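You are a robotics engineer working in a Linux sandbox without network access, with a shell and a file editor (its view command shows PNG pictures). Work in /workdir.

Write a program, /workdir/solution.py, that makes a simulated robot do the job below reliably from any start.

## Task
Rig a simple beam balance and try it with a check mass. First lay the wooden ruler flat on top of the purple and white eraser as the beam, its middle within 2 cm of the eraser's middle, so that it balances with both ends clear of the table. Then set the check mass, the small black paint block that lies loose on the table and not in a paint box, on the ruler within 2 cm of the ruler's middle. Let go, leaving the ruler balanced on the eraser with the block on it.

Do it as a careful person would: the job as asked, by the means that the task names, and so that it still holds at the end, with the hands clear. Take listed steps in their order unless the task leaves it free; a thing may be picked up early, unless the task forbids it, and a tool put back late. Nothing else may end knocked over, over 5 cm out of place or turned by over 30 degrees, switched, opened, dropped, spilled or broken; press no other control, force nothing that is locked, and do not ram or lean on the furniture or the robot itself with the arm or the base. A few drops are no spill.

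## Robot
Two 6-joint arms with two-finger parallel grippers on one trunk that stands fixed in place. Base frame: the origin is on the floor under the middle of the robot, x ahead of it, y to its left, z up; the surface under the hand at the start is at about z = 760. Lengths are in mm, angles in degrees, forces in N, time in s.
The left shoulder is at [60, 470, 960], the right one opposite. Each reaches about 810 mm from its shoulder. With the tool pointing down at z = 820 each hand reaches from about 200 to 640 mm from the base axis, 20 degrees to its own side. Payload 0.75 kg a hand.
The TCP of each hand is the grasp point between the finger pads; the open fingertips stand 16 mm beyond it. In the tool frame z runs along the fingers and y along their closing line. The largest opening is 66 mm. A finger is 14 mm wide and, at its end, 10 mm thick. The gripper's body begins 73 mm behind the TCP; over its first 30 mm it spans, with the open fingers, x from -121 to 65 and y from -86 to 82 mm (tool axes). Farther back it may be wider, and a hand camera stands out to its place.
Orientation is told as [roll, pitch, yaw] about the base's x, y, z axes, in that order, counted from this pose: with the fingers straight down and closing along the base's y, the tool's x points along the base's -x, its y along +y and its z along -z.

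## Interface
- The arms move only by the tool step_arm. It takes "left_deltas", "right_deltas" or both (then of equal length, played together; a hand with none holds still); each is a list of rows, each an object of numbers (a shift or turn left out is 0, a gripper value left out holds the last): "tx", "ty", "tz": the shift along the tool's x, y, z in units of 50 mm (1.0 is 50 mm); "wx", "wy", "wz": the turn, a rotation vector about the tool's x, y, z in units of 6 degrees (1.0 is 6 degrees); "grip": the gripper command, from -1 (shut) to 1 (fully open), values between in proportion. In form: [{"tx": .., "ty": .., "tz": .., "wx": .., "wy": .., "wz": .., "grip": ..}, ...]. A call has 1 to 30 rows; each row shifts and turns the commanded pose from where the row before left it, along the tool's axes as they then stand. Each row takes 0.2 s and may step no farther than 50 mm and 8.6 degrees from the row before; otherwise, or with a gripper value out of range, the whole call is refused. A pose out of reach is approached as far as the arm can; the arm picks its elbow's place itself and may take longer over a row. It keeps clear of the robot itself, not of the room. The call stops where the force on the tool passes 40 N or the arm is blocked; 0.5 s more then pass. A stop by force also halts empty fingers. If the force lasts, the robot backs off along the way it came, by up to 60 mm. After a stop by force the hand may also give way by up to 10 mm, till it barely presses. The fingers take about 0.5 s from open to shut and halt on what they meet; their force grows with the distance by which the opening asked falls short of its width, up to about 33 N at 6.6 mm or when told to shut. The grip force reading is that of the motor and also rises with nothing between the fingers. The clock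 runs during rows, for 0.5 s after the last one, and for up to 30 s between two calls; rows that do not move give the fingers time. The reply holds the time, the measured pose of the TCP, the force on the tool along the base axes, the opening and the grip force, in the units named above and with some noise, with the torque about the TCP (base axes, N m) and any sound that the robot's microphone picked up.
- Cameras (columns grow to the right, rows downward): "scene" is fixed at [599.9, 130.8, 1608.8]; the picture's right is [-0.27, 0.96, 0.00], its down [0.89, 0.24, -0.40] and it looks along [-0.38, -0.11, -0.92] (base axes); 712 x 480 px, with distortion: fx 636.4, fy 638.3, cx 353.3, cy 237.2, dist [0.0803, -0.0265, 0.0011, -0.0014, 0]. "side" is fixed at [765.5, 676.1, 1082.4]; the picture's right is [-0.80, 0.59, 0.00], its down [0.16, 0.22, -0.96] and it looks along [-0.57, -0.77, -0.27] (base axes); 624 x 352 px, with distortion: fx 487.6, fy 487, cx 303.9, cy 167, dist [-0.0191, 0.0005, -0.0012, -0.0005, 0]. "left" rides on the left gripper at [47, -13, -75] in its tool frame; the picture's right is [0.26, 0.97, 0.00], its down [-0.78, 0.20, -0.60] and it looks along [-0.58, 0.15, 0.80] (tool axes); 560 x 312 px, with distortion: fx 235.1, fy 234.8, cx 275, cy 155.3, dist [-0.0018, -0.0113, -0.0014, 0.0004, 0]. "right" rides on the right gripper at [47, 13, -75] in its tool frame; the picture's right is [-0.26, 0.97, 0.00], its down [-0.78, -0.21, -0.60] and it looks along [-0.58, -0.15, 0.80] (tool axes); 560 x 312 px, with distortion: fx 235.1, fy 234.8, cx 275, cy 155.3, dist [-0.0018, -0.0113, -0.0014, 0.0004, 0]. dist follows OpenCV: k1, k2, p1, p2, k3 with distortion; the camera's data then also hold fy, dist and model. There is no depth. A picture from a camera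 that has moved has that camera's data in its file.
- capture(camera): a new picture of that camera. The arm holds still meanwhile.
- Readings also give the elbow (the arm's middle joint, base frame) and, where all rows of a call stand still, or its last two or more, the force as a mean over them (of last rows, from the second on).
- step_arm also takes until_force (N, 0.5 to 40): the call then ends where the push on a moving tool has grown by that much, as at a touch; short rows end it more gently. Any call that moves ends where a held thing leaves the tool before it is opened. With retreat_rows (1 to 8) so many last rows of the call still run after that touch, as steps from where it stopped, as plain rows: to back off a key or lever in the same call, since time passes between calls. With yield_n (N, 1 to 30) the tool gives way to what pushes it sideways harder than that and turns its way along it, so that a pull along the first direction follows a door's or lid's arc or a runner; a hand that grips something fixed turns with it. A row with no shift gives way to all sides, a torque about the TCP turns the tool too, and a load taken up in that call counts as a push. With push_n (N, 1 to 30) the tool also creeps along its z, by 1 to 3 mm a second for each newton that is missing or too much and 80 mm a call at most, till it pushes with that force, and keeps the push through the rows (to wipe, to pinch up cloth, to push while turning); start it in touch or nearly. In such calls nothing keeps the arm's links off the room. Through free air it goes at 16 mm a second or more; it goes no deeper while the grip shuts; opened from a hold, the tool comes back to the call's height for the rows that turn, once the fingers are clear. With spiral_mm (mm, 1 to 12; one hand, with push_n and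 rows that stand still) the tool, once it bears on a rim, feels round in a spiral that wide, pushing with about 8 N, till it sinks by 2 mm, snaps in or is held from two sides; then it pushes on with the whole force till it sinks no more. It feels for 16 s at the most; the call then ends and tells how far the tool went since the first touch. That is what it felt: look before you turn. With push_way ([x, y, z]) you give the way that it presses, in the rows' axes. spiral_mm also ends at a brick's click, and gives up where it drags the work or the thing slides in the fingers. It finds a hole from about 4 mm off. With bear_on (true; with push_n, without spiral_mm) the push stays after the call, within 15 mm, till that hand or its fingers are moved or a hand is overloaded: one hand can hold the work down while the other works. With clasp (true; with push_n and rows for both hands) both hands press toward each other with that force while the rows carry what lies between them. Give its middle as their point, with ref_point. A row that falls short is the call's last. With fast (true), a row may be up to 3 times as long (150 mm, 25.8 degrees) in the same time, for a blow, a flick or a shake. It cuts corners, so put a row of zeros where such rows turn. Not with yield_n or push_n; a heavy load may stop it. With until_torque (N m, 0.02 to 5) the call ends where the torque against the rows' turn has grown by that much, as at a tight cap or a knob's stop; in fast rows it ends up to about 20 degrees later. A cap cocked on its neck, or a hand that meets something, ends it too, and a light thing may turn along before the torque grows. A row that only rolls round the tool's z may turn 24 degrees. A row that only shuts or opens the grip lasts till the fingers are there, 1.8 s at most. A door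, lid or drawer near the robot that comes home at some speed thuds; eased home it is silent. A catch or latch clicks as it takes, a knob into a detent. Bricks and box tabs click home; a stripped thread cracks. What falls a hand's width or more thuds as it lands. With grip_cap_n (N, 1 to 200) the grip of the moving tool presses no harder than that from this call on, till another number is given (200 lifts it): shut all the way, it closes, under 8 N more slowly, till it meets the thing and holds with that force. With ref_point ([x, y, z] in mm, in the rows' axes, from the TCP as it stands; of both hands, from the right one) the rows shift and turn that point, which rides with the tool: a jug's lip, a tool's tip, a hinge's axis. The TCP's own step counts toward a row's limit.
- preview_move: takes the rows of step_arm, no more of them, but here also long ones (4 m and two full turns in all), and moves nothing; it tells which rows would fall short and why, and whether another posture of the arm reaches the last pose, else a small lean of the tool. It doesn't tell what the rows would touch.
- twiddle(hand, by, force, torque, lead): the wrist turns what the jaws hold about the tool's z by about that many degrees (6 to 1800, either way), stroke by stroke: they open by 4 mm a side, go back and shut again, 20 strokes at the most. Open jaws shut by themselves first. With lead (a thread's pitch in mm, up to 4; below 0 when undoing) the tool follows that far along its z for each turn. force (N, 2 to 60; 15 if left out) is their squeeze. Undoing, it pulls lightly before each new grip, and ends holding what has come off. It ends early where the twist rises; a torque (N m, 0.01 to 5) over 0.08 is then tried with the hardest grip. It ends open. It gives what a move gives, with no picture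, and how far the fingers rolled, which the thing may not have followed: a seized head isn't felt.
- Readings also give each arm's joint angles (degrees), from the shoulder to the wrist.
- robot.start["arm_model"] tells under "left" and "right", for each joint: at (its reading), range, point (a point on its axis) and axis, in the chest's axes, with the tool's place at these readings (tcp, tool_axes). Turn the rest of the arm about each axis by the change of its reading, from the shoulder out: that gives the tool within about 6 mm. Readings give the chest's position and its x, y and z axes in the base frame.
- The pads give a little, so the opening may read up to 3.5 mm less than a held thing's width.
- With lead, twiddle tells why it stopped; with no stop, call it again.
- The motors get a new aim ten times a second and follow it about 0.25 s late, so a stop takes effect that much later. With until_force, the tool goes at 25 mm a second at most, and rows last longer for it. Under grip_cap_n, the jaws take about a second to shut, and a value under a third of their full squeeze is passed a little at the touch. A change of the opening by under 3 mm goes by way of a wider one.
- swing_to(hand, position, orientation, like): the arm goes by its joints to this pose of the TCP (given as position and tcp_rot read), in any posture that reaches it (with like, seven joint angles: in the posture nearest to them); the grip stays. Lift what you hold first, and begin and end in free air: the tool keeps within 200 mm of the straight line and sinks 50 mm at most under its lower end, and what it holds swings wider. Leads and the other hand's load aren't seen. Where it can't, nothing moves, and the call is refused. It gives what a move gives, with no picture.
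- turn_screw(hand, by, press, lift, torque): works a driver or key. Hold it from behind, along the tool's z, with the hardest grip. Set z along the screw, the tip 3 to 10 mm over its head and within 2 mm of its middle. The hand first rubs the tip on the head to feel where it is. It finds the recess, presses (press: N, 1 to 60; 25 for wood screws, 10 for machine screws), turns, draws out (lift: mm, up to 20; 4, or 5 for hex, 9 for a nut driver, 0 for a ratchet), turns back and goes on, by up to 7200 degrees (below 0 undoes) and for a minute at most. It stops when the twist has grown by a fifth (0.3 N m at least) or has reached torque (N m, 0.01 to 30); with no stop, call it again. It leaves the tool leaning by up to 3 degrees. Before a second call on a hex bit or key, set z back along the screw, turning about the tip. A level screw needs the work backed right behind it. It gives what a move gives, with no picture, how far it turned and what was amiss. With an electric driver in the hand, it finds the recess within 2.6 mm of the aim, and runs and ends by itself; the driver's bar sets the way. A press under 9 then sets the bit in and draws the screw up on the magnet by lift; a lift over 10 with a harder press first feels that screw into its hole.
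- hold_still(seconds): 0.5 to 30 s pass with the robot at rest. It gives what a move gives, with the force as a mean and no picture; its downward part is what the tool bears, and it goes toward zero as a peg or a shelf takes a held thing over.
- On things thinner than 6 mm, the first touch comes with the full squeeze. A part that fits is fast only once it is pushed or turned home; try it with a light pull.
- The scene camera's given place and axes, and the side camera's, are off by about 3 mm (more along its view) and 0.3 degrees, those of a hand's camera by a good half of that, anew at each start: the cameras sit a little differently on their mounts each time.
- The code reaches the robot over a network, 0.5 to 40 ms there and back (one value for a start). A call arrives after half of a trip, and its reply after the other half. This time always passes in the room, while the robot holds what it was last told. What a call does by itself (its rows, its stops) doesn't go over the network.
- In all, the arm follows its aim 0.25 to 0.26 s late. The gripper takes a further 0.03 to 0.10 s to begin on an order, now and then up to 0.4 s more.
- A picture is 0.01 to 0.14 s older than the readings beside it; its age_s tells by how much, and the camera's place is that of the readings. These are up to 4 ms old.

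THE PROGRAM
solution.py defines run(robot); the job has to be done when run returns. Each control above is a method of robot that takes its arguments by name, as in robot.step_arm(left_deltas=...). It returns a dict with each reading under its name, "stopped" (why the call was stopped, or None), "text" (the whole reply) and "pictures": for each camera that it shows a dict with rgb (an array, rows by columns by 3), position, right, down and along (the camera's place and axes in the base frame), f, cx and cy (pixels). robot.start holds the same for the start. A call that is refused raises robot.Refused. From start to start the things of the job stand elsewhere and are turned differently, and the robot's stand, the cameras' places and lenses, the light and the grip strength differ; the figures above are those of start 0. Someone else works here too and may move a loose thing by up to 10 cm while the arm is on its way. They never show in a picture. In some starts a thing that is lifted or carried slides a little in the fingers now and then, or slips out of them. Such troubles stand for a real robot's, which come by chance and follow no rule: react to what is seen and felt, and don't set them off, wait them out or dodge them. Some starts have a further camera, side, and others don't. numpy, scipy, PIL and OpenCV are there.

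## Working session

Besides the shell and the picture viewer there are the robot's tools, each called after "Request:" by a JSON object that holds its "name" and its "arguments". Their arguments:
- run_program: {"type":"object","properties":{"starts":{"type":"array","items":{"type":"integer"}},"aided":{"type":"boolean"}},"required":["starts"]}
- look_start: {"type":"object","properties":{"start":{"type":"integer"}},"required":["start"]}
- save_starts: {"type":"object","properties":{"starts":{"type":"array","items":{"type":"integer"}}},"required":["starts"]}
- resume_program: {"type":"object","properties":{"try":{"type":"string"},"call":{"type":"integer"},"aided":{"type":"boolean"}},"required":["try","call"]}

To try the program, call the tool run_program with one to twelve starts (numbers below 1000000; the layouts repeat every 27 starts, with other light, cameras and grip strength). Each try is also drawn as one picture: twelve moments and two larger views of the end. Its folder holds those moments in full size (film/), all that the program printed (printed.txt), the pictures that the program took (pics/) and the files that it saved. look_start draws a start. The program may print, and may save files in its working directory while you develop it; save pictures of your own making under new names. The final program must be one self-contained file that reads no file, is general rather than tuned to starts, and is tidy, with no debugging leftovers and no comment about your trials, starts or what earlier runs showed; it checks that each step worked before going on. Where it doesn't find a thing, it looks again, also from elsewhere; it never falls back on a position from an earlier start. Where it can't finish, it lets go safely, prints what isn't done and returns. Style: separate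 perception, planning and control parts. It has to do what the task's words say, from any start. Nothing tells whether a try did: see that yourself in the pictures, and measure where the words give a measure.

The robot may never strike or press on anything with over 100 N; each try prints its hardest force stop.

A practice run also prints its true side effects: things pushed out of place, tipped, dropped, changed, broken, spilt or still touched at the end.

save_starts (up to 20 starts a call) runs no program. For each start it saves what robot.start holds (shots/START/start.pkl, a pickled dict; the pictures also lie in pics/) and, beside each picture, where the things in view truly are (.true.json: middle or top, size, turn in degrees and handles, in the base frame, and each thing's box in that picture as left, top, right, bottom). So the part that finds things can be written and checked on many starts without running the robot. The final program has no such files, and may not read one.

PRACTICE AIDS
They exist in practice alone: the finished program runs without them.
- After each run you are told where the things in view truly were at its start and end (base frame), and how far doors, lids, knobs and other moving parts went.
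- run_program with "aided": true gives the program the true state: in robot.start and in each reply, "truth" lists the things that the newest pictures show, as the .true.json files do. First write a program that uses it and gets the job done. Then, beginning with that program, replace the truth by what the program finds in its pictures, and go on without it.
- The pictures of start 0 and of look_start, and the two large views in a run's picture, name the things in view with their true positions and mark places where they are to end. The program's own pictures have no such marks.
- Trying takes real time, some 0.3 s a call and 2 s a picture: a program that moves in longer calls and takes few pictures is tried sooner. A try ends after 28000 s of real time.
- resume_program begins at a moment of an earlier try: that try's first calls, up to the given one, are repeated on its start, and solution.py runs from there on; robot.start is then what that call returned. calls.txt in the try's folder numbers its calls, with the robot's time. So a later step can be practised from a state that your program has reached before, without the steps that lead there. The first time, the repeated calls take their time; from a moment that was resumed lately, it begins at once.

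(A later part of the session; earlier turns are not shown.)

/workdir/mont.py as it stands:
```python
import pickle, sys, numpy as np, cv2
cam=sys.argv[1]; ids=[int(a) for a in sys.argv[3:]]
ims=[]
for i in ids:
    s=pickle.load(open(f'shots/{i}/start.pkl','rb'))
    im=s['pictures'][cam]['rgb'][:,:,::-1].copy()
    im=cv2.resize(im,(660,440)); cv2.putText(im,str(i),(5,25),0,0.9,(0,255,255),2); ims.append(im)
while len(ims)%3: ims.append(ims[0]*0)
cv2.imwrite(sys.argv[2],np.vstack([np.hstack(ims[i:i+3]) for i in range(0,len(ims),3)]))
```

View /workdir/v/a.png

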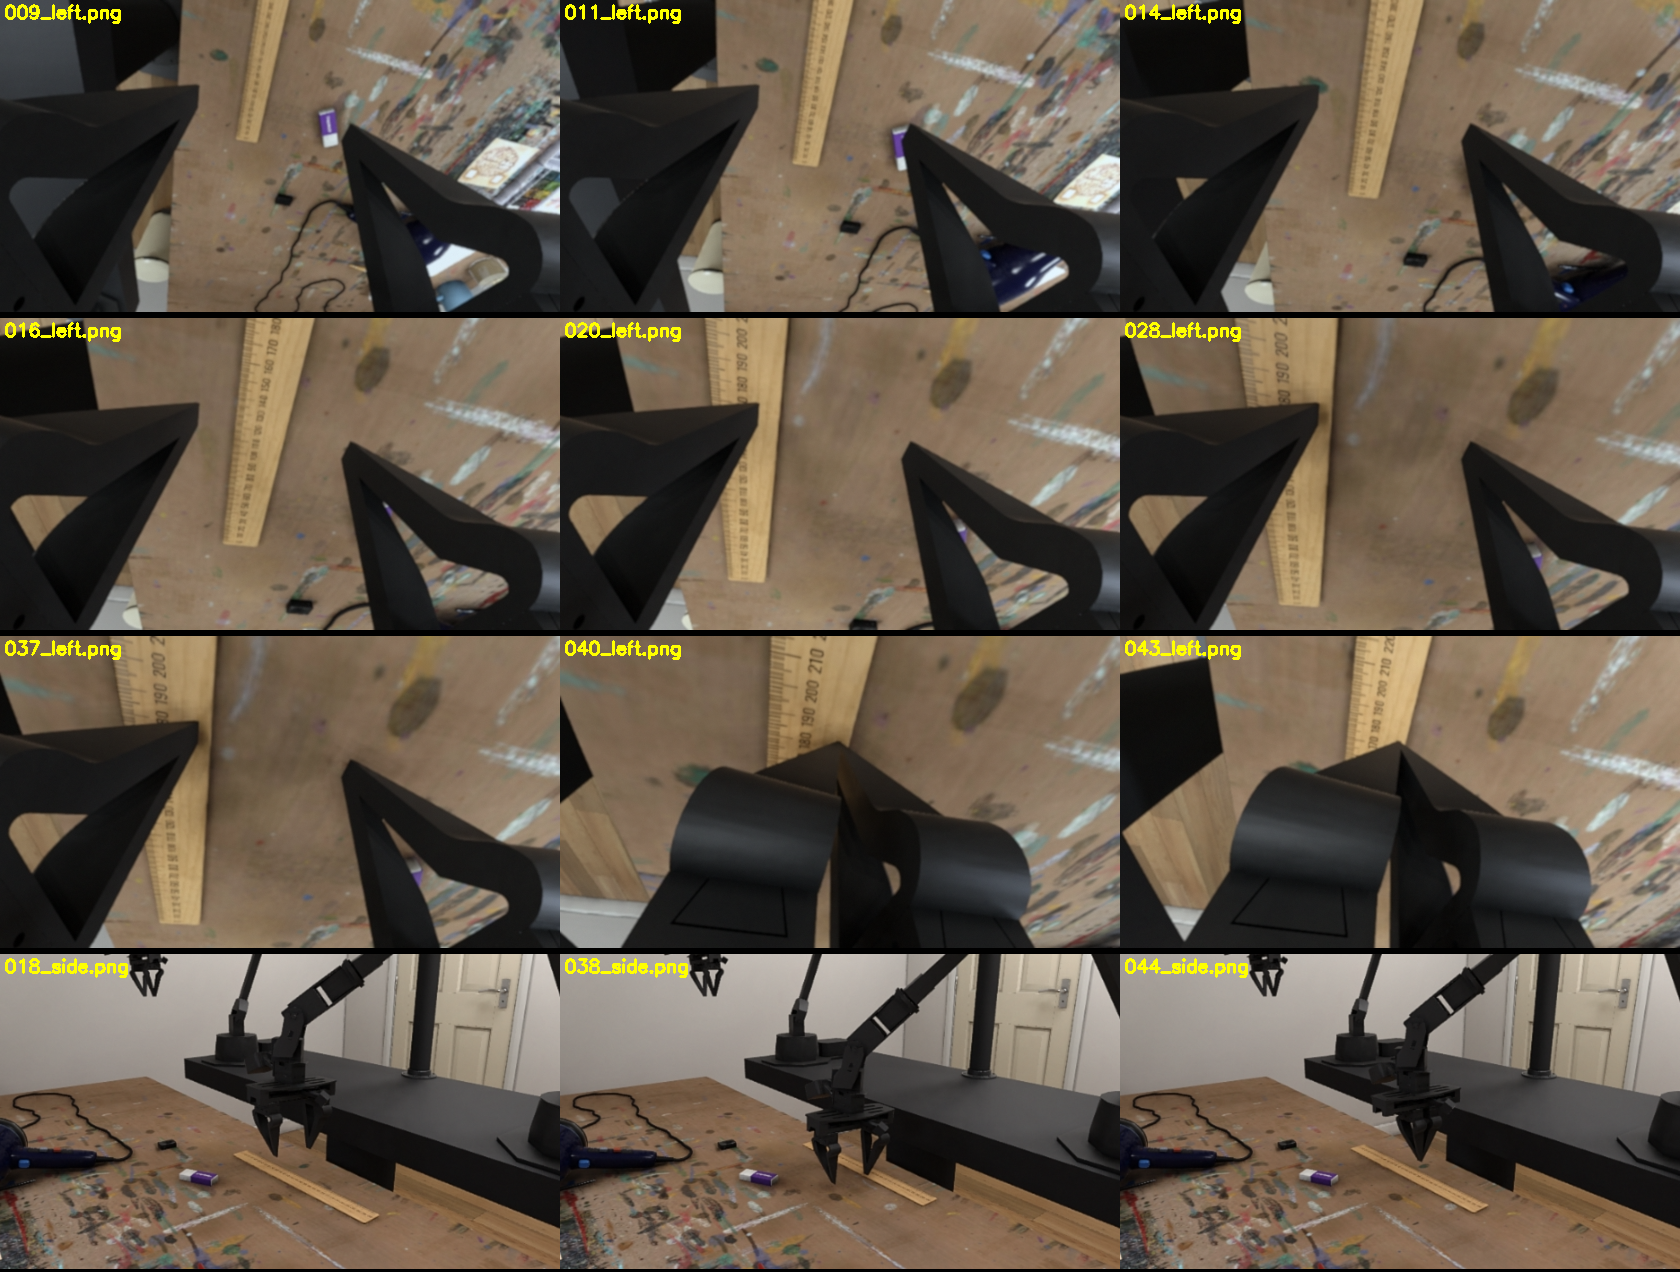

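```bash
cd /workdir; cat > dev/geo.py <<'E'
import numpy as np, cv2
from scipy.spatial.transform import Rotation as Rot
class Cam:
    def __init__(s,pic,pos=None,R=None):
        s.pic=pic; s.rgb=pic['rgb']
        s.pos=np.array(pic['position'],float) if pos is None else pos
        s.R=Rot.from_matrix(np.column_stack([pic['right'],pic['down'],pic['along']])).as_matrix() if R is None else R
        s.K=np.array([[pic['f'],0,pic['cx']],[0,pic.get('fy',pic['f']),pic['cy']],[0,0,1.]]); s.dist=np.array(pic.get('dist',np.zeros(5)),float)
    def project(s,P):
        q=(P-s.pos)@s.R; z=np.maximum(q[...,2],1e-3); x=q[...,0]/z; y=q[...,1]/z
        r2=np.minimum(x*x+y*y,2.5); k1,k2,p1,p2,k3=s.dist; g=1+r2*(k1+r2*(k2+r2*k3))
        u=x*g+2*p1*x*y+p2*(r2+2*x*x); v=y*g+p1*(r2+2*y*y)+2*p2*x*y
        uv=np.stack([u*s.K[0,0]+s.K[0,2],v*s.K[1,1]+s.K[1,2]],-1); uv[(r2>=2.5)]=-1e4
        return uv
    def ortho(s,x0,x1,y0,y1,z,res=1.):
        X,Y=np.meshgrid(np.arange(x0,x1,res),np.arange(y0,y1,res),indexing='ij')
        uv=s.project(np.stack([X,Y,X*0+z],-1)).astype(np.float32)
        return cv2.remap(s.rgb,uv[...,0],uv[...,1],cv2.INTER_CUBIC)
E
python3 - <<'E'
import sys; sys.path.insert(0,'dev')
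from geo import *; import pickle
L=pickle.load(open('runs/003_start0/log.pkl','rb'))
D={(t,c):r['pictures'][c] for t,c,r in L}
ims=[Cam(D[k]).ortho(200,650,-250,400,760) for k in [('map','scene'),('h1000','left'),('h920','left'),('h860','left'),('h820','left'),('d776','left')]]
cv2.imwrite('v/a.png',np.vstack([np.hstack(ims[:3]),np.hstack(ims[3:])])[:,:,::-1])
E
```

```text
(no output)
```

View /workdir/v/a.png

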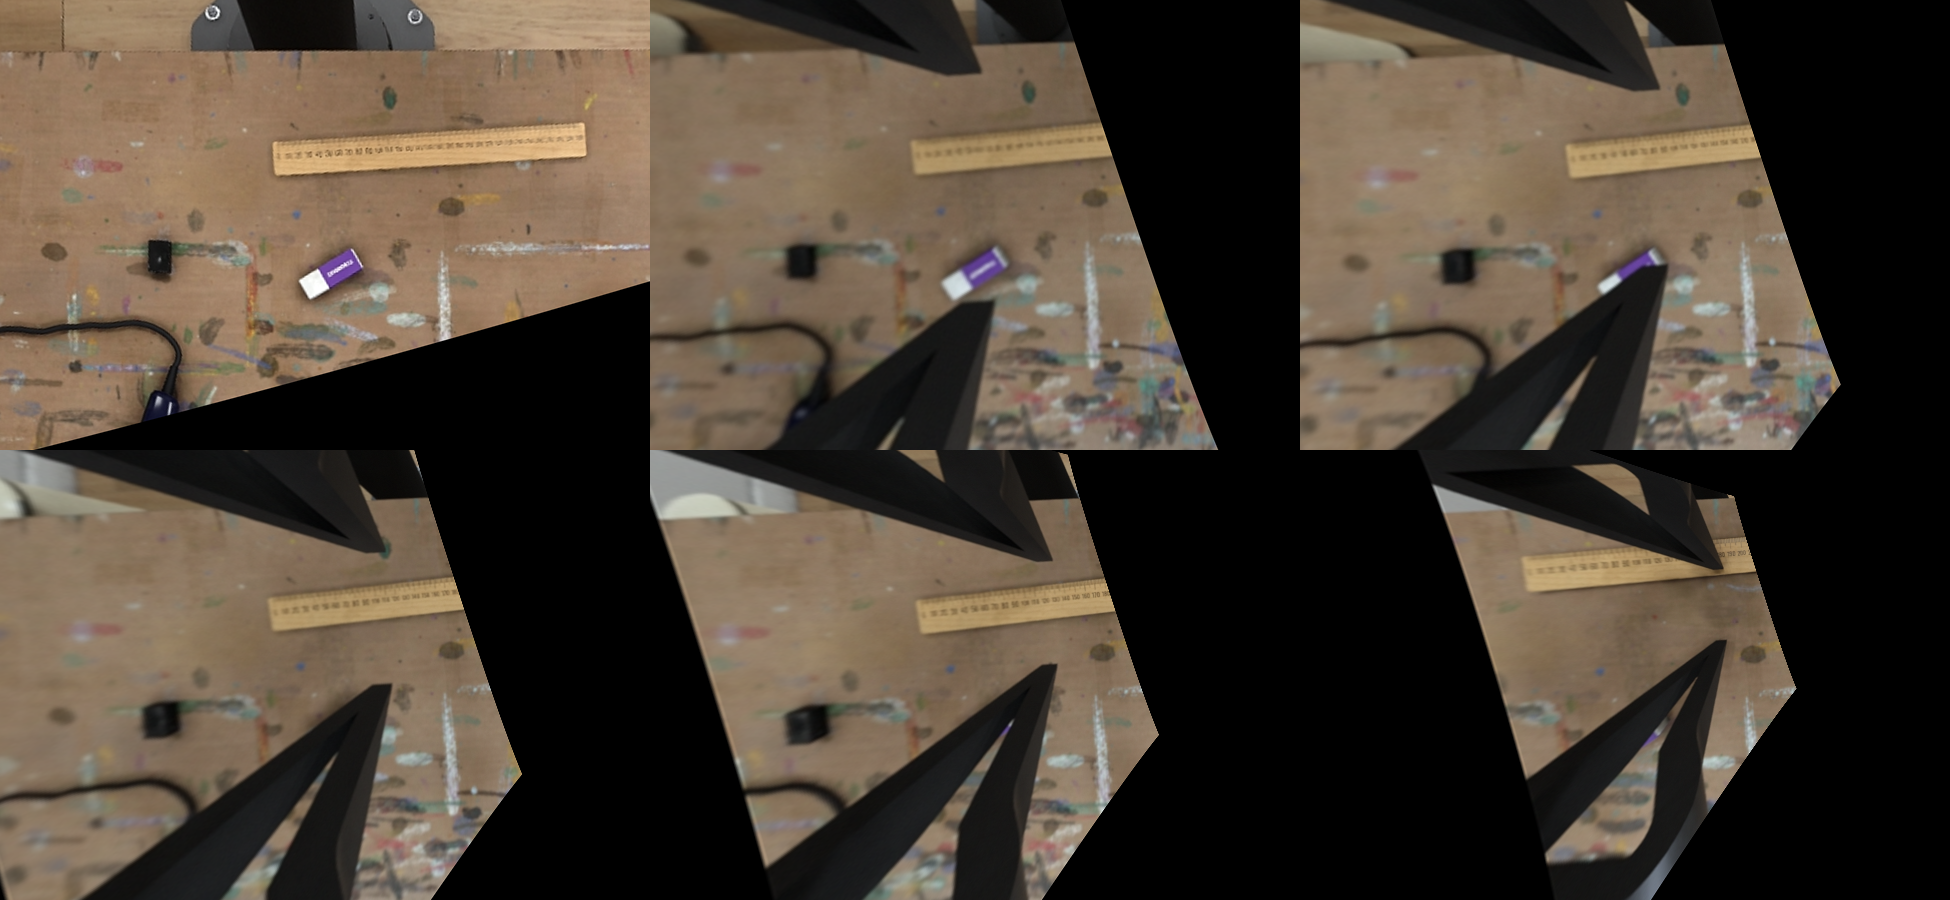

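```bash
cd /workdir; cat > dev/reg.py <<'E'
import numpy as np, cv2, time
from scipy.spatial.transform import Rotation as Rot
from geo import Cam
TZ=760.
class Grid:
    def __init__(s,x0,x1,y0,y1,res):
        s.x0,s.y0,s.res=x0,y0,res; s.X,s.Y=np.meshgrid(np.arange(x0,x1,res),np.arange(y0,y1,res),indexing='ij')
    def pts(s,z): return np.stack([s.X,s.Y,np.full_like(s.X,z)],-1)
def warp(cam,img,G,z=TZ):
    uv=cam.project(G.pts(z)).astype(np.float32)
    return cv2.remap(img,uv[...,0],uv[...,1],cv2.INTER_LINEAR)
def blur(a,s): return cv2.GaussianBlur(a,(0,0),s)
def colours(rgb):
    l=np.log(rgb.astype(np.float32)+8)
    return np.dstack([l.mean(2),2*(l[...,0]-l[...,1]),2*(l[...,1]-l[...,2])])
def usable(cam,grow):
    g=blur(cam.rgb.astype(np.float32).max(2),0.8)
    dark=(g<0.42*np.percentile(g,80)).astype(np.uint8)
    dark=cv2.morphologyEx(dark,cv2.MORPH_OPEN,np.ones((5,5),np.uint8))
    dark=cv2.morphologyEx(dark,cv2.MORPH_CLOSE,np.ones((9,9),np.uint8))
    return 1-cv2.dilate(dark,np.ones((2*grow+1,)*2,np.uint8)).astype(np.float32)
def texture(cam,G,fine,wide):
    m=(warp(cam,cam.ok,G)>0.99).astype(np.float32)
    d=G.pts(TZ)-cam.pos
    m*=(np.linalg.norm(d,axis=2)<3.2*(cam.pos[2]-TZ))
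    c=warp(cam,cam.col,G)*m[...,None]
    a=blur(c,fine/G.res)/(blur(m,fine/G.res)[...,None]+1e-4)-blur(c,wide/G.res)/(blur(m,wide/G.res)[...,None]+1e-4)
    return np.tanh(a/0.12)*m[...,None],m
def prep(cam,grow):
    cam.ok=usable(cam,grow); cam.col=colours(cam.rgb); return cam
def jac(cam,P):
    """how the ground point under a pixel moves with camera shift and turn"""
    d=P-cam.pos; n=len(P)
    A=np.zeros((n,2,3)); A[:,0,0]=A[:,1,1]=1; A[:,:,2]=-d[:,:2]/d[:,2:]
    S=np.zeros((n,3,3)); S[:,0,1]=d[:,2];S[:,0,2]=-d[:,1];S[:,1,0]=-d[:,2];S[:,1,2]=d[:,0];S[:,2,0]=d[:,1];S[:,2,1]=-d[:,0]
    return np.concatenate([A,A@S],2)
def moved(cam,x):
    c=Cam(cam.pic,cam.pos+x[:3],Rot.from_rotvec(x[3:]).as_matrix()@cam.R); c.ok,c.col=cam.ok,cam.col; return c
def window(cam,res,pad=0):
    h=cam.pos[2]-TZ; a=cam.R[:,2]; c=cam.pos[:2]+a[:2]*h*1.3; r=min(1.9*h+pad,340+pad)
    return Grid(c[0]-r,c[0]+r,c[1]-r,c[1]+r,res)
PRI=np.array([10,10,8,.06,.06,.06])
def coarse(cam,scene,rng):
    res=2.5; G=window(cam,res,50)
    H,hm=texture(cam,G,2.5,12); M,mm=texture(scene,G,2.5,12)
    p=11; s=18; P=[];D=[];W=[]
    for i in range(p+s,H.shape[0]-p-s,7):
        for j in range(p+s,H.shape[1]-p-s,7):
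            if hm[i-p:i+p+1,j-p:j+p+1].mean()<0.7 or mm[i-p:i+p+1,j-p:j+p+1].mean()<0.5: continue
            r=cv2.matchTemplate(M[i-p-s:i+p+s+1,j-p-s:j+p+s+1],H[i-p:i+p+1,j-p:j+p+1],cv2.TM_CCORR_NORMED)
            _,v,_,(b,a)=cv2.minMaxLoc(r)
            if v>0.4: P.append([G.X[i,j],G.Y[i,j],TZ]); D.append([(a-s)*res,(b-s)*res]); W.append(v)
    if len(P)<6: return cam,0
    P=np.array(P);D=np.array(D);W=np.array(W); J=jac(cam,P)*PRI
    def fit(k):
        A=J[k].reshape(-1,6); return np.linalg.solve(A.T@A+4*np.eye(6),A.T@D[k].ravel())
    best=(0,None)
    for _ in range(200):
        x=fit(rng.choice(len(P),3,replace=False))
        for _ in range(2):
            k=np.linalg.norm(J@x-D,axis=1)<4.5; x=fit(k)
        sc=W[k].sum()-0.15*x@x
        if sc>best[0]: best=(sc,x,k.sum())
    if best[1] is None: return cam,0
    return moved(cam,best[1]*PRI),(best[2],len(P))
def fine(cam,scene,sig,iters=6):
    res=sig*0.8; G=window(cam,res)
    M,mm=texture(scene,G,sig,sig*4); gx,gy=np.gradient(M,res,axis=(0,1))
    mm=cv2.erode(mm,np.ones((3,3),np.uint8))
    for it in range(iters):
        H,hm=texture(cam,G,sig,sig*4); k=(cv2.erode(hm,np.ones((3,3),np.uint8))*mm)>0
        hx,hy=np.gradient(H,res,axis=(0,1))
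        m=k.astype(np.float32); w=10/res
        hh=blur((H*H).sum(2)*m,w); MM=blur((M*M).sum(2)*m,w); hM=blur((H*M).sum(2)*m,w)
        ncc=hM/np.sqrt(hh*MM+1e-9); gain=np.sqrt((MM+1e-4)/(hh+1e-4))[k][:,None]
        var=(blur(m,w)[k]*0.003+2*MM[k]*(1-ncc[k]))/blur(m,w)[k]
        wt=np.clip(ncc[k],0,1)**2/var
        r=H[k]*gain-M[k]; g=0.5*(np.stack([gx[k],gy[k]],-1)+gain[...,None]*np.stack([hx[k],hy[k]],-1))
        J=g@jac(cam,G.pts(TZ)[k])*PRI
        A=(J*wt[:,None,None]).reshape(-1,6).T@J.reshape(-1,6)/25; b=(J*wt[:,None,None]).reshape(-1,6).T@r.ravel()/25
        C=np.linalg.inv(A+np.eye(6)); x=C@b*PRI; cam=moved(cam,x)
        if np.abs(x[:3]).max()<0.1 and np.abs(x[3:]).max()<0.001: break
    return cam,float((ncc[k]>0.6).mean()),np.sqrt(np.diag(C))*PRI*[1,1,1,57.3,57.3,57.3],it
def register(pic,scene):
    c0=prep(Cam(pic),4); rng=np.random.default_rng(0)
    c,n=coarse(c0,scene,rng); c,n2=coarse(c,scene,rng)
    c,q,sd,i1=fine(c,scene,3); c,q,sd,i2=fine(c,scene,1.8)
    return c0,c,(n,n2,round(q,2),sd.round(2),i1,i2)
E
cat > dev/t_reg.py <<'E'
import sys; sys.path.insert(0,'dev')
from reg import *; import pickle
np.set_printoptions(suppress=True,linewidth=200)
L=pickle.load(open(sys.argv[1]+'/log.pkl','rb'))
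for t,c,r in L:
    if t=='map': scene=prep(Cam(r['pictures'][c]),2)
    if c in('left','right'):
        t0=time.time(); c0,cc,info=register(r['pictures'][c],scene)
        dR=cc.R@c0.R.T
        print(t,(cc.pos-c0.pos).round(1),np.degrees(Rot.from_matrix(dR).as_rotvec()).round(2),info,round(time.time()-t0,1))
E
python3 dev/t_reg.py runs/003_start0
```

```text
h1000 [-2.7  3.3  1.9] [ 1.04 -2.04 -1.85] ((np.int64(509), 553), (np.int64(515), 553), 0.82, array([0.23, 0.15, 0.2 , 0.03, 0.04, 0.01]), 2, 0) 3.7
h920 [-1.3  1.1  3.1] [ 0.91 -2.02 -2.63] ((np.int64(428), 457), (np.int64(430), 457), 0.86, array([0.17, 0.11, 0.15, 0.02, 0.03, 0.02]), 2, 1) 3.4
h860 [-1.4  1.   4.4] [ 0.85 -1.89 -2.86] ((np.int64(343), 361), (np.int64(349), 370), 0.85, array([0.14, 0.1 , 0.13, 0.02, 0.03, 0.02]), 2, 0) 2.9
h820 [-1.6  1.2  2.1] [ 0.74 -1.84 -3.03] ((np.int64(215), 235), (np.int64(215), 237), 0.89, array([0.14, 0.11, 0.14, 0.03, 0.03, 0.02]), 1, 1) 2.1
d800 [-0.6  1.1  0.5] [ 0.62 -1.71 -3.18] ((np.int64(100), 151), (np.int64(104), 153), 0.62, array([0.17, 0.16, 0.2 , 0.04, 0.04, 0.04]), 1, 0) 1.3
d790 [-1.   1.5  0.3] [ 0.6  -1.67 -3.21] ((np.int64(83), 132), (np.int64(86), 132), 0.6, array([0.18, 0.17, 0.2 , 0.04, 0.03, 0.04]), 1, 0) 0.9
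d785 [-0.8  1.3  0.3] [ 0.57 -1.68 -3.23] ((np.int64(63), 109), (np.int64(73), 122), 0.58, array([0.18, 0.17, 0.2 , 0.04, 0.03, 0.05]), 1, 0) 0.7
d780 [-1.   1.3  0.3] [ 0.62 -1.63 -3.23] ((np.int64(57), 105), (np.int64(58), 106), 0.55, array([0.19, 0.18, 0.2 , 0.04, 0.04, 0.05]), 2, 1) 0.8
d776 [-0.9  1.4  0.2] [ 0.58 -1.64 -3.22] ((np.int64(47), 92), (np.int64(51), 96), 0.53, array([0.2 , 0.18, 0.21, 0.05, 0.04, 0.05]), 2, 1) 0.7
d772 [-0.9  1.7 -0.1] [ 0.6  -1.64 -3.24] ((np.int64(42), 86), (np.int64(48), 92), 0.51, array([0.2 , 0.19, 0.22, 0.05, 0.04, 0.06]), 2, 1) 0.7
d768 [-1.   1.7  0. ] [ 0.61 -1.66 -3.23] ((np.int64(44), 87), (np.int64(49), 93), 0.51, array([0.2 , 0.19, 0.22, 0.05, 0.04, 0.06]), 2, 1) 0.8
d764 [-1.4  1.5  0.1] [ 0.64 -1.64 -3.22] ((np.int64(47), 90), (np.int64(49), 94), 0.51, array([0.2 , 0.19, 0.21, 0.05, 0.04, 0.06]), 2, 1) 0.7
d760 [-1.2  1.7 -0.1] [ 0.62 -1.69 -3.22] ((np.int64(49), 91), (np.int64(49), 94), 0.52, array([0.2 , 0.19, 0.22, 0.05, 0.04, 0.06]), 3, 1) 0.8
closed [-1.   1.6 -0. ] [ 0.6  -1.69 -3.32] ((np.int64(33), 35), (np.int64(31), 35), 0.68, array([0.24, 0.3 , 0.24, 0.11, 0.06, 0.07]), 4, 1) 0.5
lift [-0.6  1.6 -0.5] [ 0.53 -1.64 -3.22] ((np.int64(43), 55), (np.int64(46), 55), 0.68, array([0.24, 0.41, 0.37, 0.13, 0.1 , 0.07]), 3, 1) 0.8
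```

```bash
cd /workdir; python3 - <<'E'
import json, numpy as np
for i in range(27):
    t={x['name'][:4]:x for x in json.load(open(f'shots/{i}/pics/000_scene.true.json'))['things'] if 'size' in x}
    o=f'{i:2d} '
    for n in('rule','eras','lamp'):
        c=np.array(t[n]['centre'][:2]); o+=f"{n} L{np.linalg.norm(c-[60,470]):4.0f} R{np.linalg.norm(c-[60,-470]):4.0f} yaw {t[n]['yaw']%180:4.0f} | "
    e=np.array(t['eras']['centre'][:2]);b=np.array(t['lamp']['centre'][:2])
    print(o,'e-b',round(np.linalg.norm(e-b)), 'brush',t.get('wide',{}).get('centre'))
E
python3 mont.py side v/m0.png 1 3 6 12 16 20 27 31 39; python3 - <<'E'
import pickle
for i in range(40):
    s=pickle.load(open(f'/workdir/shots/{i}/start.pkl','rb'))
    print(i,[(k,p['rgb'].shape[:2],round(p['f'])) for k,p in s['pictures'].items()], s['pictures']['side']['position'])
E
```

```text
 0 rule L 414 R 706 yaw   93 | eras L 572 R 686 yaw  121 | lamp L 690 R 547 yaw   89 |  e-b 171 brush [600.0, 380.0, 765.0]
 1 rule L 632 R 490 yaw  174 | eras L 586 R 612 yaw  163 | lamp L 789 R 512 yaw  116 |  e-b 217 brush [600.0, 230.0, 765.0]
 2 rule L 484 R 656 yaw   78 | eras L 559 R 706 yaw  176 | lamp L 699 R 511 yaw   79 |  e-b 225 brush [650.0, 280.0, 765.0]
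 3 rule L 496 R 568 yaw   73 | eras L 591 R 616 yaw    1 | lamp L 692 R 586 yaw   20 |  e-b 102 brush [600.0, 330.0, 765.0]
 4 rule L 442 R 684 yaw  109 | eras L 594 R 651 yaw   42 | lamp L 753 R 397 yaw  158 |  e-b 275 brush [650.0, 280.0, 765.0]
 5 rule L 429 R 654 yaw   85 | eras L 551 R 697 yaw   39 | lamp L 642 R 450 yaw  127 |  e-b 247 brush [600.0, 230.0, 765.0]
 6 rule L 513 R 510 yaw   81 | eras L 575 R 538 yaw  121 | lamp L 681 R 419 yaw  148 |  e-b 133 brush [550.0, 330.0, 765.0]
 7 rule L 439 R 739 yaw   85 | eras L 567 R 698 yaw   41 | lamp L 688 R 420 yaw   11 |  e-b 282 brush [650.0, 380.0, 765.0]
 8 rule L 460 R 674 yaw  100 | eras L 576 R 671 yaw  104 | lamp L 684 R 613 yaw   59 |  e-b 118 brush [650.0, 330.0, 765.0]
 9 rule L 442 R 646 yaw  102 | eras L 667 R 483 yaw  121 | lamp L 706 R 400 yaw   98 |  e-b 83 brush [600.0, 230.0, 765.0]
10 rule L 419 R 729 yaw  164 | eras L 425 R 624 yaw    1 | lamp L 696 R 404 yaw  106 |  e-b 285 brush [600.0, 330.0, 765.0]
11 rule L 553 R 522 yaw   93 | eras L 476 R 675 yaw   46 | lamp L 652 R 575 yaw  168 |  e-b 185 brush [600.0, 330.0, 765.0]
12 rule L 495 R 599 yaw   74 | eras L 508 R 730 yaw  105 | lamp L 783 R 493 yaw   82 |  e-b 344 brush [600.0, 230.0, 765.0]
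13 rule L 483 R 645 yaw   19 | eras L 563 R 504 yaw  114 | lamp L 698 R 389 yaw   47 |  e-b 145 brush [600.0, 230.0, 765.0]
14 rule L 417 R 720 yaw   71 | eras L 594 R 692 yaw  128 | lamp L 722 R 455 yaw    9 |  e-b 253 brush [650.0, 330.0, 765.0]
15 rule L 491 R 555 yaw  100 | eras L 451 R 682 yaw   57 | lamp L 648 R 493 yaw   96 |  e-b 233 brush [600.0, 280.0, 765.0]
16 rule L 533 R 489 yaw   98 | eras L 643 R 498 yaw   11 | lamp L 673 R 440 yaw    5 |  e-b 59 brush [550.0, 280.0, 765.0]
17 rule L 497 R 561 yaw   84 | eras L 671 R 547 yaw   95 | lamp L 751 R 449 yaw   33 |  e-b 117 brush [550.0, 280.0, 765.0]
18 rule L 466 R 576 yaw   99 | eras L 452 R 661 yaw   93 | lamp L 726 R 552 yaw  173 |  e-b 277 brush [600.0, 280.0, 765.0]
19 rule L 451 R 685 yaw   96 | eras L 540 R 673 yaw  111 | lamp L 704 R 379 yaw   87 |  e-b 302 brush [550.0, 330.0, 765.0]
20 rule L 491 R 631 yaw   89 | eras L 499 R 804 yaw   36 | lamp L 698 R 549 yaw  162 |  e-b 311 brush [600.0, 330.0, 765.0]
21 rule L 459 R 667 yaw   81 | eras L 493 R 740 yaw   64 | lamp L 799 R 544 yaw   41 |  e-b 353 brush [650.0, 380.0, 765.0]
22 rule L 429 R 628 yaw   74 | eras L 532 R 671 yaw   73 | lamp L 746 R 538 yaw   31 |  e-b 237 brush [600.0, 280.0, 765.0]
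23 rule L 493 R 559 yaw  102 | eras L 473 R 694 yaw  150 | lamp L 756 R 497 yaw   38 |  e-b 316 brush [600.0, 330.0, 765.0]
24 rule L 448 R 604 yaw   90 | eras L 440 R 710 yaw  150 | lamp L 691 R 575 yaw   56 |  e-b 264 brush [600.0, 330.0, 765.0]
25 rule L 435 R 653 yaw   89 | eras L 502 R 699 yaw   77 | lamp L 721 R 415 yaw   36 |  e-b 317 brush [600.0, 330.0, 765.0]
26 rule L 395 R 756 yaw    5 | eras L 491 R 648 yaw   91 | lamp L 699 R 420 yaw   17 |  e-b 262 brush [600.0, 330.0, 765.0]
0 [('scene', (480, 712), 636), ('right', (312, 560), 235), ('left', (312, 560), 235), ('side', (352, 624), 488)] [ 765.5  676.1 1082.4]
1 [('scene', (480, 712), 636), ('right', (312, 560), 235), ('left', (312, 560), 235), ('side', (352, 624), 488)] [ 961.2 -380.6 1137.2]
2 [('scene', (480, 712), 628), ('right', (312, 560), 235), ('left', (312, 560), 235), ('side', (352, 624), 488)] [1023.4   19.2 1088.1]
3 [('scene', (480, 712), 536), ('right', (312, 560), 235), ('left', (312, 560), 235), ('side', (352, 624), 488)] [ 655.4  620.2 1190.2]
4 [('scene', (480, 712), 557), ('right', (312, 560), 235), ('left', (312, 560), 235), ('side', (352, 624), 488)] [-243.9 -463.5 1140.8]
5 [('scene', (480, 712), 636), ('right', (312, 560), 235), ('left', (312, 560), 235), ('side', (352, 624), 488)] [ 963.   311.4 1160.7]
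6 [('scene', (480, 712), 563), ('right', (312, 560), 235), ('left', (312, 560), 235), ('side', (352, 624), 488)] [ 839.3 -348.7 1069.3]
7 [('scene', (480, 712), 636), ('right', (312, 560), 235), ('left', (312, 560), 235), ('side', (352, 624), 488)] [ 967.4 -329.2 1085. ]
8 [('scene', (480, 712), 636), ('right', (312, 560), 235), ('left', (312, 560), 235), ('side', (352, 624), 481)] [ 884.8 -326.6 1167.8]
9 [('scene', (480, 712), 596), ('right', (312, 560), 235), ('left', (312, 560), 235), ('side', (352, 624), 488)] [1031.7   59.4 1099. ]
10 [('scene', (480, 712), 616), ('right', (312, 560), 235), ('left', (312, 560), 235), ('side', (352, 624), 488)] [ 697.6 -607.7 1054.9]
11 [('scene', (480, 712), 636), ('right', (312, 560), 235), ('left', (312, 560), 235), ('side', (352, 624), 488)] [ 924.2  -82.2 1171. ]
12 [('scene', (480, 712), 636), ('right', (312, 560), 235), ('left', (312, 560), 235), ('side', (352, 624), 488)] [1093.4 -766.1 1080.9]
13 [('scene', (480, 712), 636), ('right', (312, 560), 235), ('left', (312, 560), 235), ('side', (352, 624), 478)] [ 975.1  -41.7 1165.3]
14 [('scene', (480, 712), 513), ('right', (312, 560), 235), ('left', (312, 560), 235), ('side', (352, 624), 488)] [1019.5  -31.7 1229.3]
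15 [('scene', (480, 712), 636), ('right', (312, 560), 235), ('left', (312, 560), 235), ('side', (352, 624), 488)] [ 846.4  342.  1120.5]
16 [('scene', (480, 712), 483), ('right', (312, 560), 235), ('left', (312, 560), 235), ('side', (352, 624), 488)] [-114.9  504.9 1159.7]
17 [('scene', (480, 712), 569), ('right', (312, 560), 235), ('left', (312, 560), 235), ('side', (352, 624), 488)] [ 642.   610.5 1037.6]
18 [('scene', (480, 712), 636), ('right', (312, 560), 235), ('left', (312, 560), 235), ('side', (352, 624), 467)] [ 890.3 -328.8 1186.2]
19 [('scene', (480, 712), 636), ('right', (312, 560), 235), ('left', (312, 560), 235), ('side', (352, 624), 488)] [-212.5 -504.7 1196.9]
20 [('scene', (480, 712), 636), ('right', (312, 560), 235), ('left', (312, 560), 235), ('side', (352, 624), 488)] [ 982.5 -188.2 1083.3]
21 [('scene', (480, 712), 500), ('right', (312, 560), 235), ('left', (312, 560), 235), ('side', (352, 624), 478)] [ 968.9 -384.8 1142.7]
22 [('scene', (480, 712), 563), ('right', (312, 560), 235), ('left', (312, 560), 235), ('side', (352, 624), 484)] [ 851.9 -467.7 1080.9]
23 [('scene', (480, 712), 636), ('right', (312, 560), 235), ('left', (312, 560), 235), ('side', (352, 624), 488)] [ 953.2 -210.2 1170.7]
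24 [('scene', (480, 712), 556), ('right', (312, 560), 235), ('left', (312, 560), 235), ('side', (352, 624), 488)] [1002.9  154.1 1138.5]
25 [('scene', (480, 712), 578), ('right', (312, 560), 235), ('left', (312, 560), 235), ('side', (352, 624), 488)] [ 930.3 -176.3 1193.1]
26 [('scene', (480, 712), 636), ('right', (312, 560), 235), ('left', (312, 560), 235), ('side', (352, 624), 488)] [1057.6  -89.7 1093.2]
27 [('scene', (480, 712), 636), ('right', (312, 560), 235), ('left', (312, 560), 235), ('side', (352, 624), 488)] [1043.2   13.  1028.8]
28 [('scene', (480, 712), 636), ('right', (312, 560), 235), ('left', (312, 560), 235), ('side', (352, 624), 488)] [ 802.5 -611.5 1045.4]
29 [('scene', (480, 712), 636), ('right', (312, 560), 235), ('left', (312, 560), 235), ('side', (352, 624), 488)] [1104.9 -653.8 1087.6]
30 [('scene', (480, 712), 541), ('right', (312, 560), 235), ('left', (312, 560), 235), ('side', (352, 624), 488)] [1006.    14.9 1044.3]
31 [('scene', (480, 712), 636), ('right', (312, 560), 235), ('left', (312, 560), 235), ('side', (352, 624), 488)] [ 964.1  346.5 1156.1]
32 [('scene', (480, 712), 636), ('right', (312, 560), 235), ('left', (312, 560), 235), ('side', (352, 624), 488)] [ 626.   736.8 1045.2]
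33 [('scene', (480, 712), 636), ('right', (312, 560), 235), ('left', (312, 560), 235), ('side', (352, 624), 488)] [ 890.9  142.6 1037.8]
34 [('scene', (480, 712), 636), ('right', (312, 560), 235), ('left', (312, 560), 235), ('side', (352, 624), 488)] [ 932.2 -375.5 1100.1]
35 [('scene', (480, 712), 597), ('right', (312, 560), 235), ('left', (312, 560), 235), ('side', (352, 624), 488)] [ 956.5 -164.1 1212.8]
36 [('scene', (480, 712), 636), ('right', (312, 560), 235), ('left', (312, 560), 235), ('side', (352, 624), 488)] [ 942.8 -299.4 1035.3]
37 [('scene', (480, 712), 568), ('right', (312, 560), 235), ('left', (312, 560), 235), ('side', (352, 624), 488)] [ 423.3  814.1 1064.4]
38 [('scene', (480, 712), 562), ('right', (312, 560), 235), ('left', (312, 560), 235), ('side', (352, 624), 488)] [ 936.6  213.3 1014.4]
39 [('scene', (480, 712), 636), ('right', (312, 560), 235), ('left', (312, 560), 235), ('side', (352, 624), 488)] [1035.6  -35.6 1118.7]
```

View /workdir/v/m0.png

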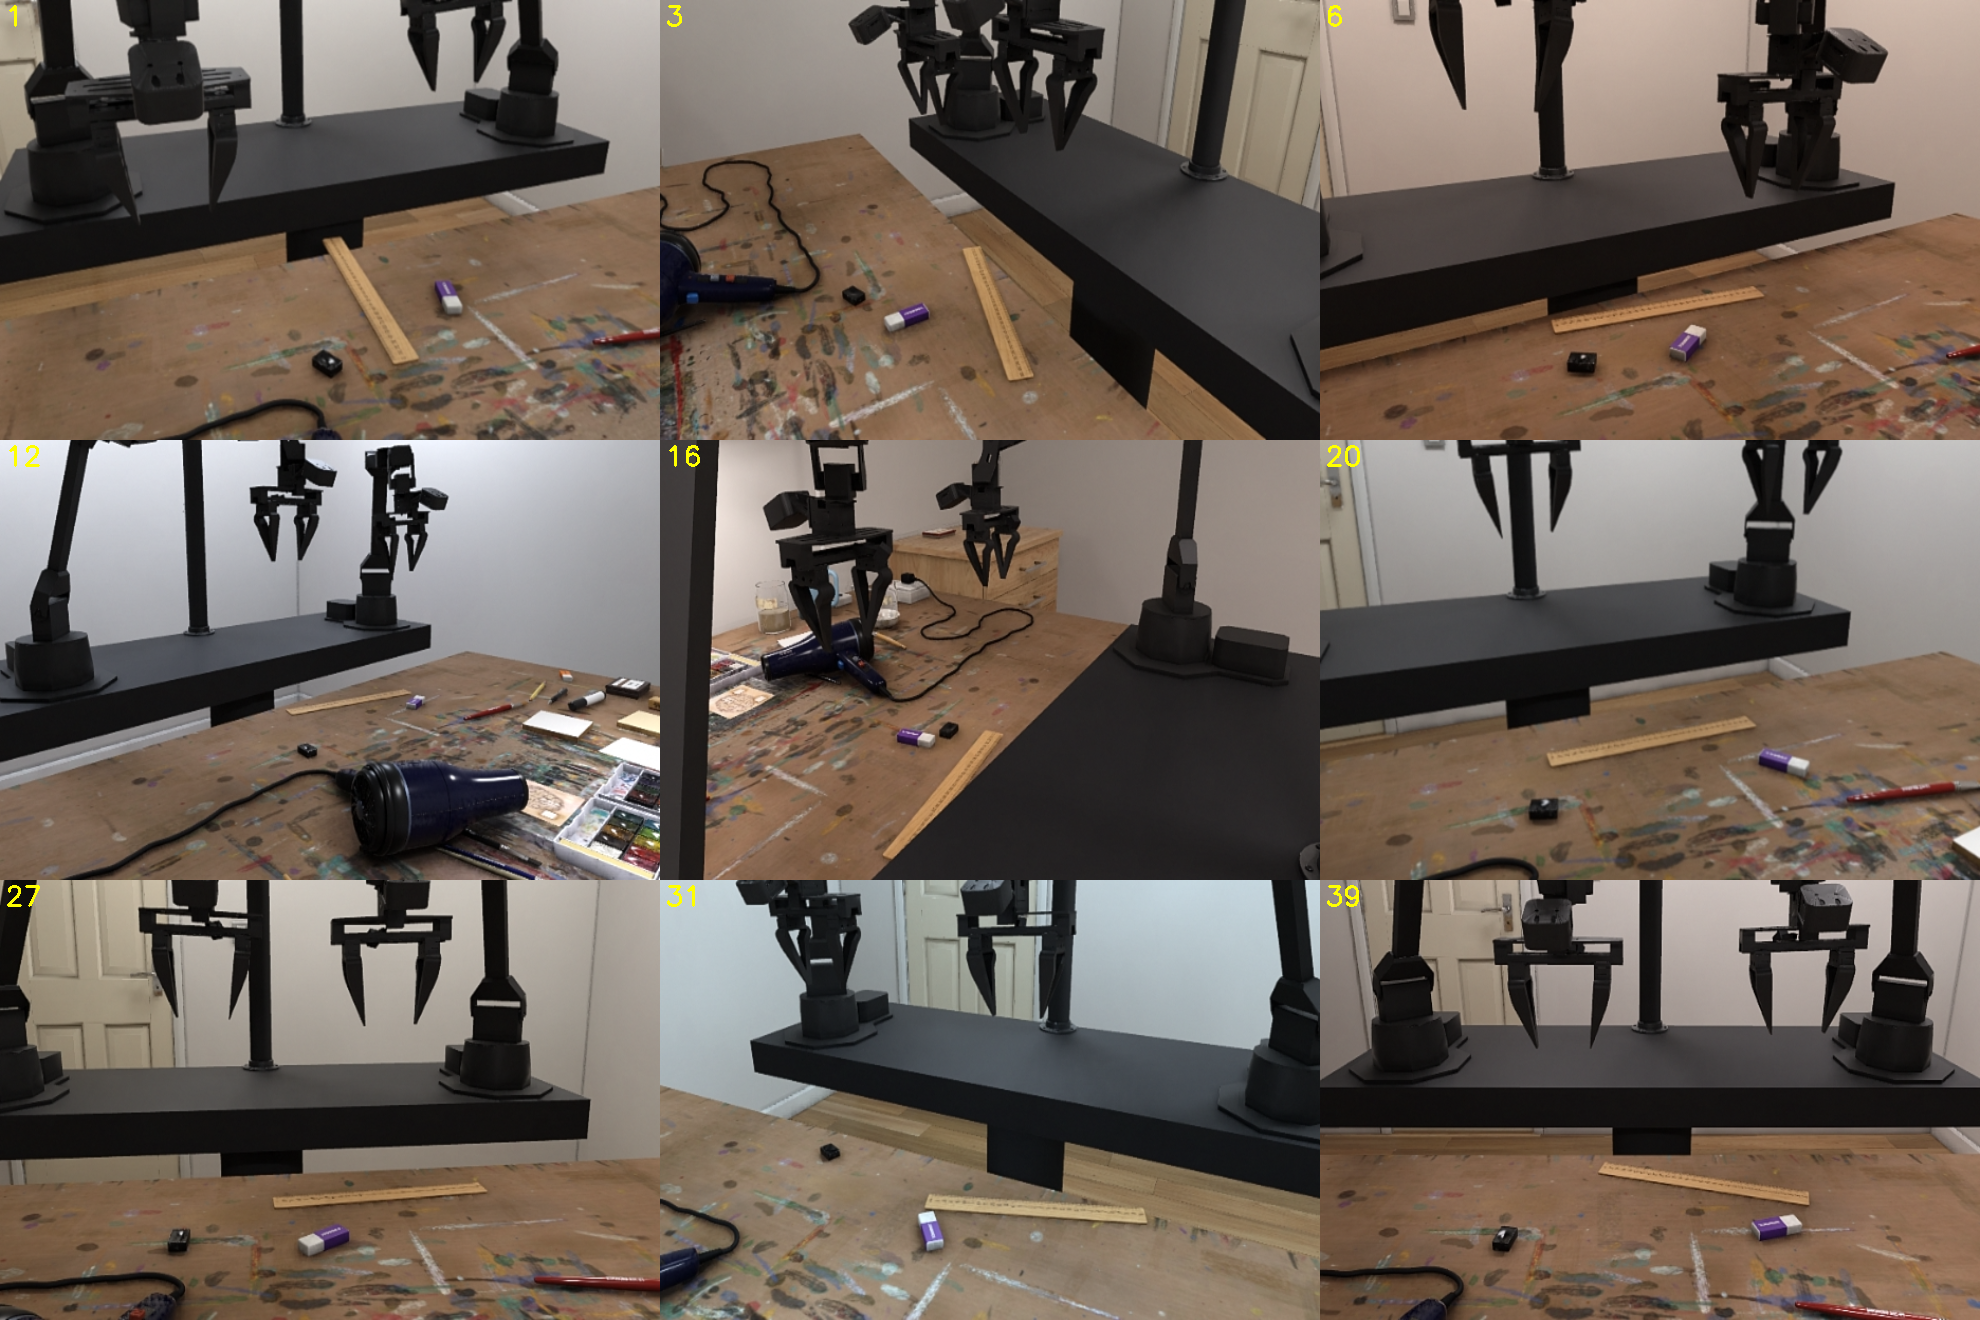

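```bash
cd /workdir; cat > dev/t_col.py <<'E'
import sys; sys.path.insert(0,'dev')
from geo import *; import pickle, json
np.set_printoptions(suppress=True,linewidth=200,precision=2)
def f(c):
    l=np.log(c+8.); return np.array([l.mean(),l[0]-l[1],l[1]-l[2]])
tiles=[]
for i in range(40):
    s=pickle.load(open(f'shots/{i}/start.pkl','rb')); cam=Cam(s['pictures']['scene'])
    t={x['name'][:4]:x for x in json.load(open(f'shots/{i}/pics/000_scene.true.json'))['things'] if 'size' in x}
    o=cam.ortho(320,520,-250,300,760,3).reshape(-1,3).astype(float); o=o[o[:,0]>70]; tab=np.median(o,0)
    def patch(n,a0,a1,b0,b1,res=1.):
        x=t[n]; y=np.radians(x['yaw']); A,B=np.meshgrid(np.arange(a0,a1,res),np.arange(b0,b1,res))
        P=np.stack([x['centre'][0]+A*np.cos(y)-B*np.sin(y),x['centre'][1]+A*np.sin(y)+B*np.cos(y),A*0+x['foot_top_z'][1]],-1)
        uv=cam.project(P).astype(np.float32); return cv2.remap(cam.rgb,uv[...,0],uv[...,1],cv2.INTER_CUBIC)
    m=lambda *a: f(np.median(patch(*a).reshape(-1,3),0))-f(tab)
    print(i,tab,'ruler',m('rule',-150,150,-14,14),'white',m('eras',15,28,-8,8),'purple',m('eras',-26,5,-9,9),'block',m('lamp',-8,8,-13,13))
    tiles.append(np.hstack([patch('eras',-45,45,-30,30,.5),patch('lamp',-30,30,-30,30,.5)]))
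cv2.imwrite('v/a.png',np.vstack([np.hstack(tiles[i:i+5]) for i in range(0,40,5)])[:,:,::-1])
E
python3 dev/t_col.py
```

```text
0 [154. 124.  98.] ruler [ 0.23 -0.    0.12] white [ 0.59 -0.21 -0.2 ] purple [-0.12  0.23 -0.99] block [-1.47 -0.17 -0.22]
1 [145. 114.  88.] ruler [0.27 0.01 0.12] white [ 0.64 -0.21 -0.22] purple [-0.21  0.27 -1.07] block [-1.4  -0.19 -0.21]
2 [146. 118.  94.] ruler [0.24 0.   0.14] white [ 0.67 -0.21 -0.21] purple [-0.09  0.24 -1.  ] block [-1.37 -0.2  -0.21]
3 [145. 108.  80.] ruler [ 0.25 -0.    0.12] white [ 0.63 -0.21 -0.22] purple [-0.15  0.2  -0.94] block [-1.33 -0.14 -0.21]
4 [149. 119.  93.] ruler [0.17 0.01 0.13] white [ 0.58 -0.2  -0.21] purple [-0.14  0.18 -0.92] block [-1.44 -0.15 -0.16]
5 [147. 125. 103.] ruler [0.22 0.01 0.13] white [ 0.63 -0.2  -0.21] purple [-0.09  0.2  -0.94] block [-1.44 -0.15 -0.21]
6 [156. 125. 101.] ruler [0.26 0.02 0.14] white [ 0.65 -0.19 -0.2 ] purple [-0.09  0.22 -0.93] block [-1.5  -0.14 -0.2 ]
7 [137. 106.  80.] ruler [ 0.24 -0.    0.13] white [ 0.66 -0.21 -0.21] purple [-0.06  0.21 -0.95] block [-1.51 -0.16 -0.18]
8 [122.  97.  76.] ruler [0.13 0.01 0.13] white [ 0.51 -0.18 -0.26] purple [-0.19  0.15 -0.77] block [-1.39 -0.21 -0.22]
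9 [140. 115.  95.] ruler [0.24 0.   0.13] white [ 0.69 -0.21 -0.19] purple [-0.09  0.26 -1.03] block [-1.51 -0.19 -0.21]
10 [152. 114.  86.] ruler [ 0.27 -0.    0.14] white [ 0.66 -0.21 -0.22] purple [-0.12  0.22 -0.95] block [-1.38 -0.18 -0.16]
11 [134. 106.  81.] ruler [0.23 0.02 0.14] white [ 0.59 -0.2  -0.22] purple [-0.19  0.26 -1.03] block [-1.38 -0.15 -0.21]
12 [141. 107.  84.] ruler [0.1  0.02 0.1 ] white [ 0.63 -0.19 -0.22] purple [-0.1   0.14 -0.85] block [-0.98 -0.09 -0.09]
13 [152. 122.  96.] ruler [0.23 0.01 0.13] white [ 0.67 -0.2  -0.2 ] purple [-0.06  0.24 -0.98] block [-1.34 -0.15 -0.16]
14 [166. 128.  98.] ruler [ 0.23 -0.    0.13] white [ 0.64 -0.23 -0.22] purple [-0.15  0.2  -0.98] block [-1.42 -0.19 -0.19]
15 [134. 106.  85.] ruler [0.27 0.   0.15] white [ 0.57 -0.21 -0.2 ] purple [-0.19  0.23 -0.97] block [-0.74 -0.01  0.02]
16 [147. 114.  89.] ruler [0.29 0.   0.14] white [ 0.69 -0.21 -0.19] purple [-0.08  0.23 -0.95] block [-1.41 -0.17 -0.16]
17 [135. 105.  79.] ruler [0.28 0.01 0.13] white [ 0.66 -0.2  -0.2 ] purple [-0.07  0.17 -0.88] block [-1.45 -0.09 -0.14]
18 [125.  95.  73.] ruler [0.21 0.02 0.12] white [ 0.61 -0.2  -0.21] purple [-0.15  0.19 -0.93] block [-1.45 -0.14 -0.15]
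19 [159. 125. 101.] ruler [0.21 0.01 0.12] white [ 0.5  -0.19 -0.19] purple [-0.18  0.17 -0.84] block [-1.4  -0.14 -0.2 ]
20 [128.  98.  74.] ruler [0.06 0.03 0.14] white [ 0.75 -0.22 -0.22] purple [-0.04  0.12 -0.83] block [-1.32 -0.18 -0.2 ]
21 [169. 135. 109.] ruler [0.21 0.01 0.12] white [ 0.61 -0.21 -0.2 ] purple [-0.1   0.2  -0.91] block [-1.35 -0.16 -0.17]
22 [136. 106.  85.] ruler [0.2  0.01 0.15] white [ 0.63 -0.21 -0.2 ] purple [-0.07  0.14 -0.84] block [-1.34 -0.14 -0.13]
23 [141. 108.  84.] ruler [0.23 0.01 0.14] white [ 0.66 -0.22 -0.2 ] purple [-0.12  0.22 -0.97] block [-1.37 -0.15 -0.2 ]
24 [148. 111.  87.] ruler [ 0.27 -0.    0.11] white [ 0.6  -0.21 -0.2 ] purple [-0.11  0.17 -0.88] block [-1.44 -0.17 -0.19]
25 [145. 115.  94.] ruler [0.24 0.01 0.14] white [ 0.64 -0.21 -0.19] purple [-0.16  0.25 -1.  ] block [-1.49 -0.22 -0.19]
26 [141. 112.  85.] ruler [0.17 0.01 0.13] white [ 0.58 -0.2  -0.21] purple [-0.26  0.26 -1.04] block [-1.05 -0.08 -0.15]
27 [144. 111.  83.] ruler [0.2  0.01 0.12] white [ 0.66 -0.21 -0.21] purple [-0.14  0.25 -1.  ] block [-1.38 -0.21 -0.2 ]
28 [164. 131. 105.] ruler [0.24 0.02 0.12] white [ 0.6  -0.19 -0.2 ] purple [-0.19  0.25 -0.99] block [-1.41 -0.18 -0.19]
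29 [147. 111.  87.] ruler [0.19 0.01 0.14] white [ 0.67 -0.21 -0.21] purple [-0.09  0.22 -0.97] block [-1.44 -0.16 -0.19]
30 [154. 123.  99.] ruler [0.22 0.01 0.14] white [ 0.56 -0.2  -0.19] purple [-0.13  0.15 -0.86] block [-1.32 -0.16 -0.14]
31 [183. 140. 108.] ruler [0.22 0.   0.12] white [ 0.57 -0.26 -0.24] purple [-0.12  0.21 -0.95] block [-1.45 -0.16 -0.17]
32 [159. 115.  87.] ruler [0.17 0.01 0.15] white [ 0.66 -0.22 -0.22] purple [-0.1   0.21 -0.96] block [-1.48 -0.19 -0.18]
33 [136. 109.  85.] ruler [0.23 0.01 0.15] white [ 0.65 -0.2  -0.2 ] purple [-0.12  0.28 -1.04] block [-1.37 -0.17 -0.16]
34 [160. 124.  95.] ruler [0.24 0.   0.12] white [ 0.61 -0.21 -0.21] purple [-0.13  0.24 -0.99] block [-1.46 -0.15 -0.21]
35 [163. 126.  97.] ruler [0.2  0.01 0.12] white [ 0.19 -0.18 -0.19] purple [-0.09  0.19 -0.91] block [-1.35 -0.13 -0.18]
36 [160. 126. 100.] ruler [0.23 0.01 0.13] white [ 0.66 -0.22 -0.21] purple [-0.09  0.26 -1.03] block [-1.42 -0.2  -0.15]
37 [149. 116.  93.] ruler [ 0.26 -0.    0.13] white [ 0.67 -0.22 -0.21] purple [-0.08  0.19 -0.94] block [-1.44 -0.17 -0.21]
38 [134. 106.  81.] ruler [0.25 0.01 0.14] white [ 0.61 -0.21 -0.21] purple [-0.19  0.26 -1.03] block [-1.35 -0.12 -0.18]
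39 [122.  96.  75.] ruler [0.14 0.01 0.13] white [-0.09 -0.04 -0.08] purple [ 0.12  0.01 -0.63] block [-0.36 -0.1  -0.11]
```

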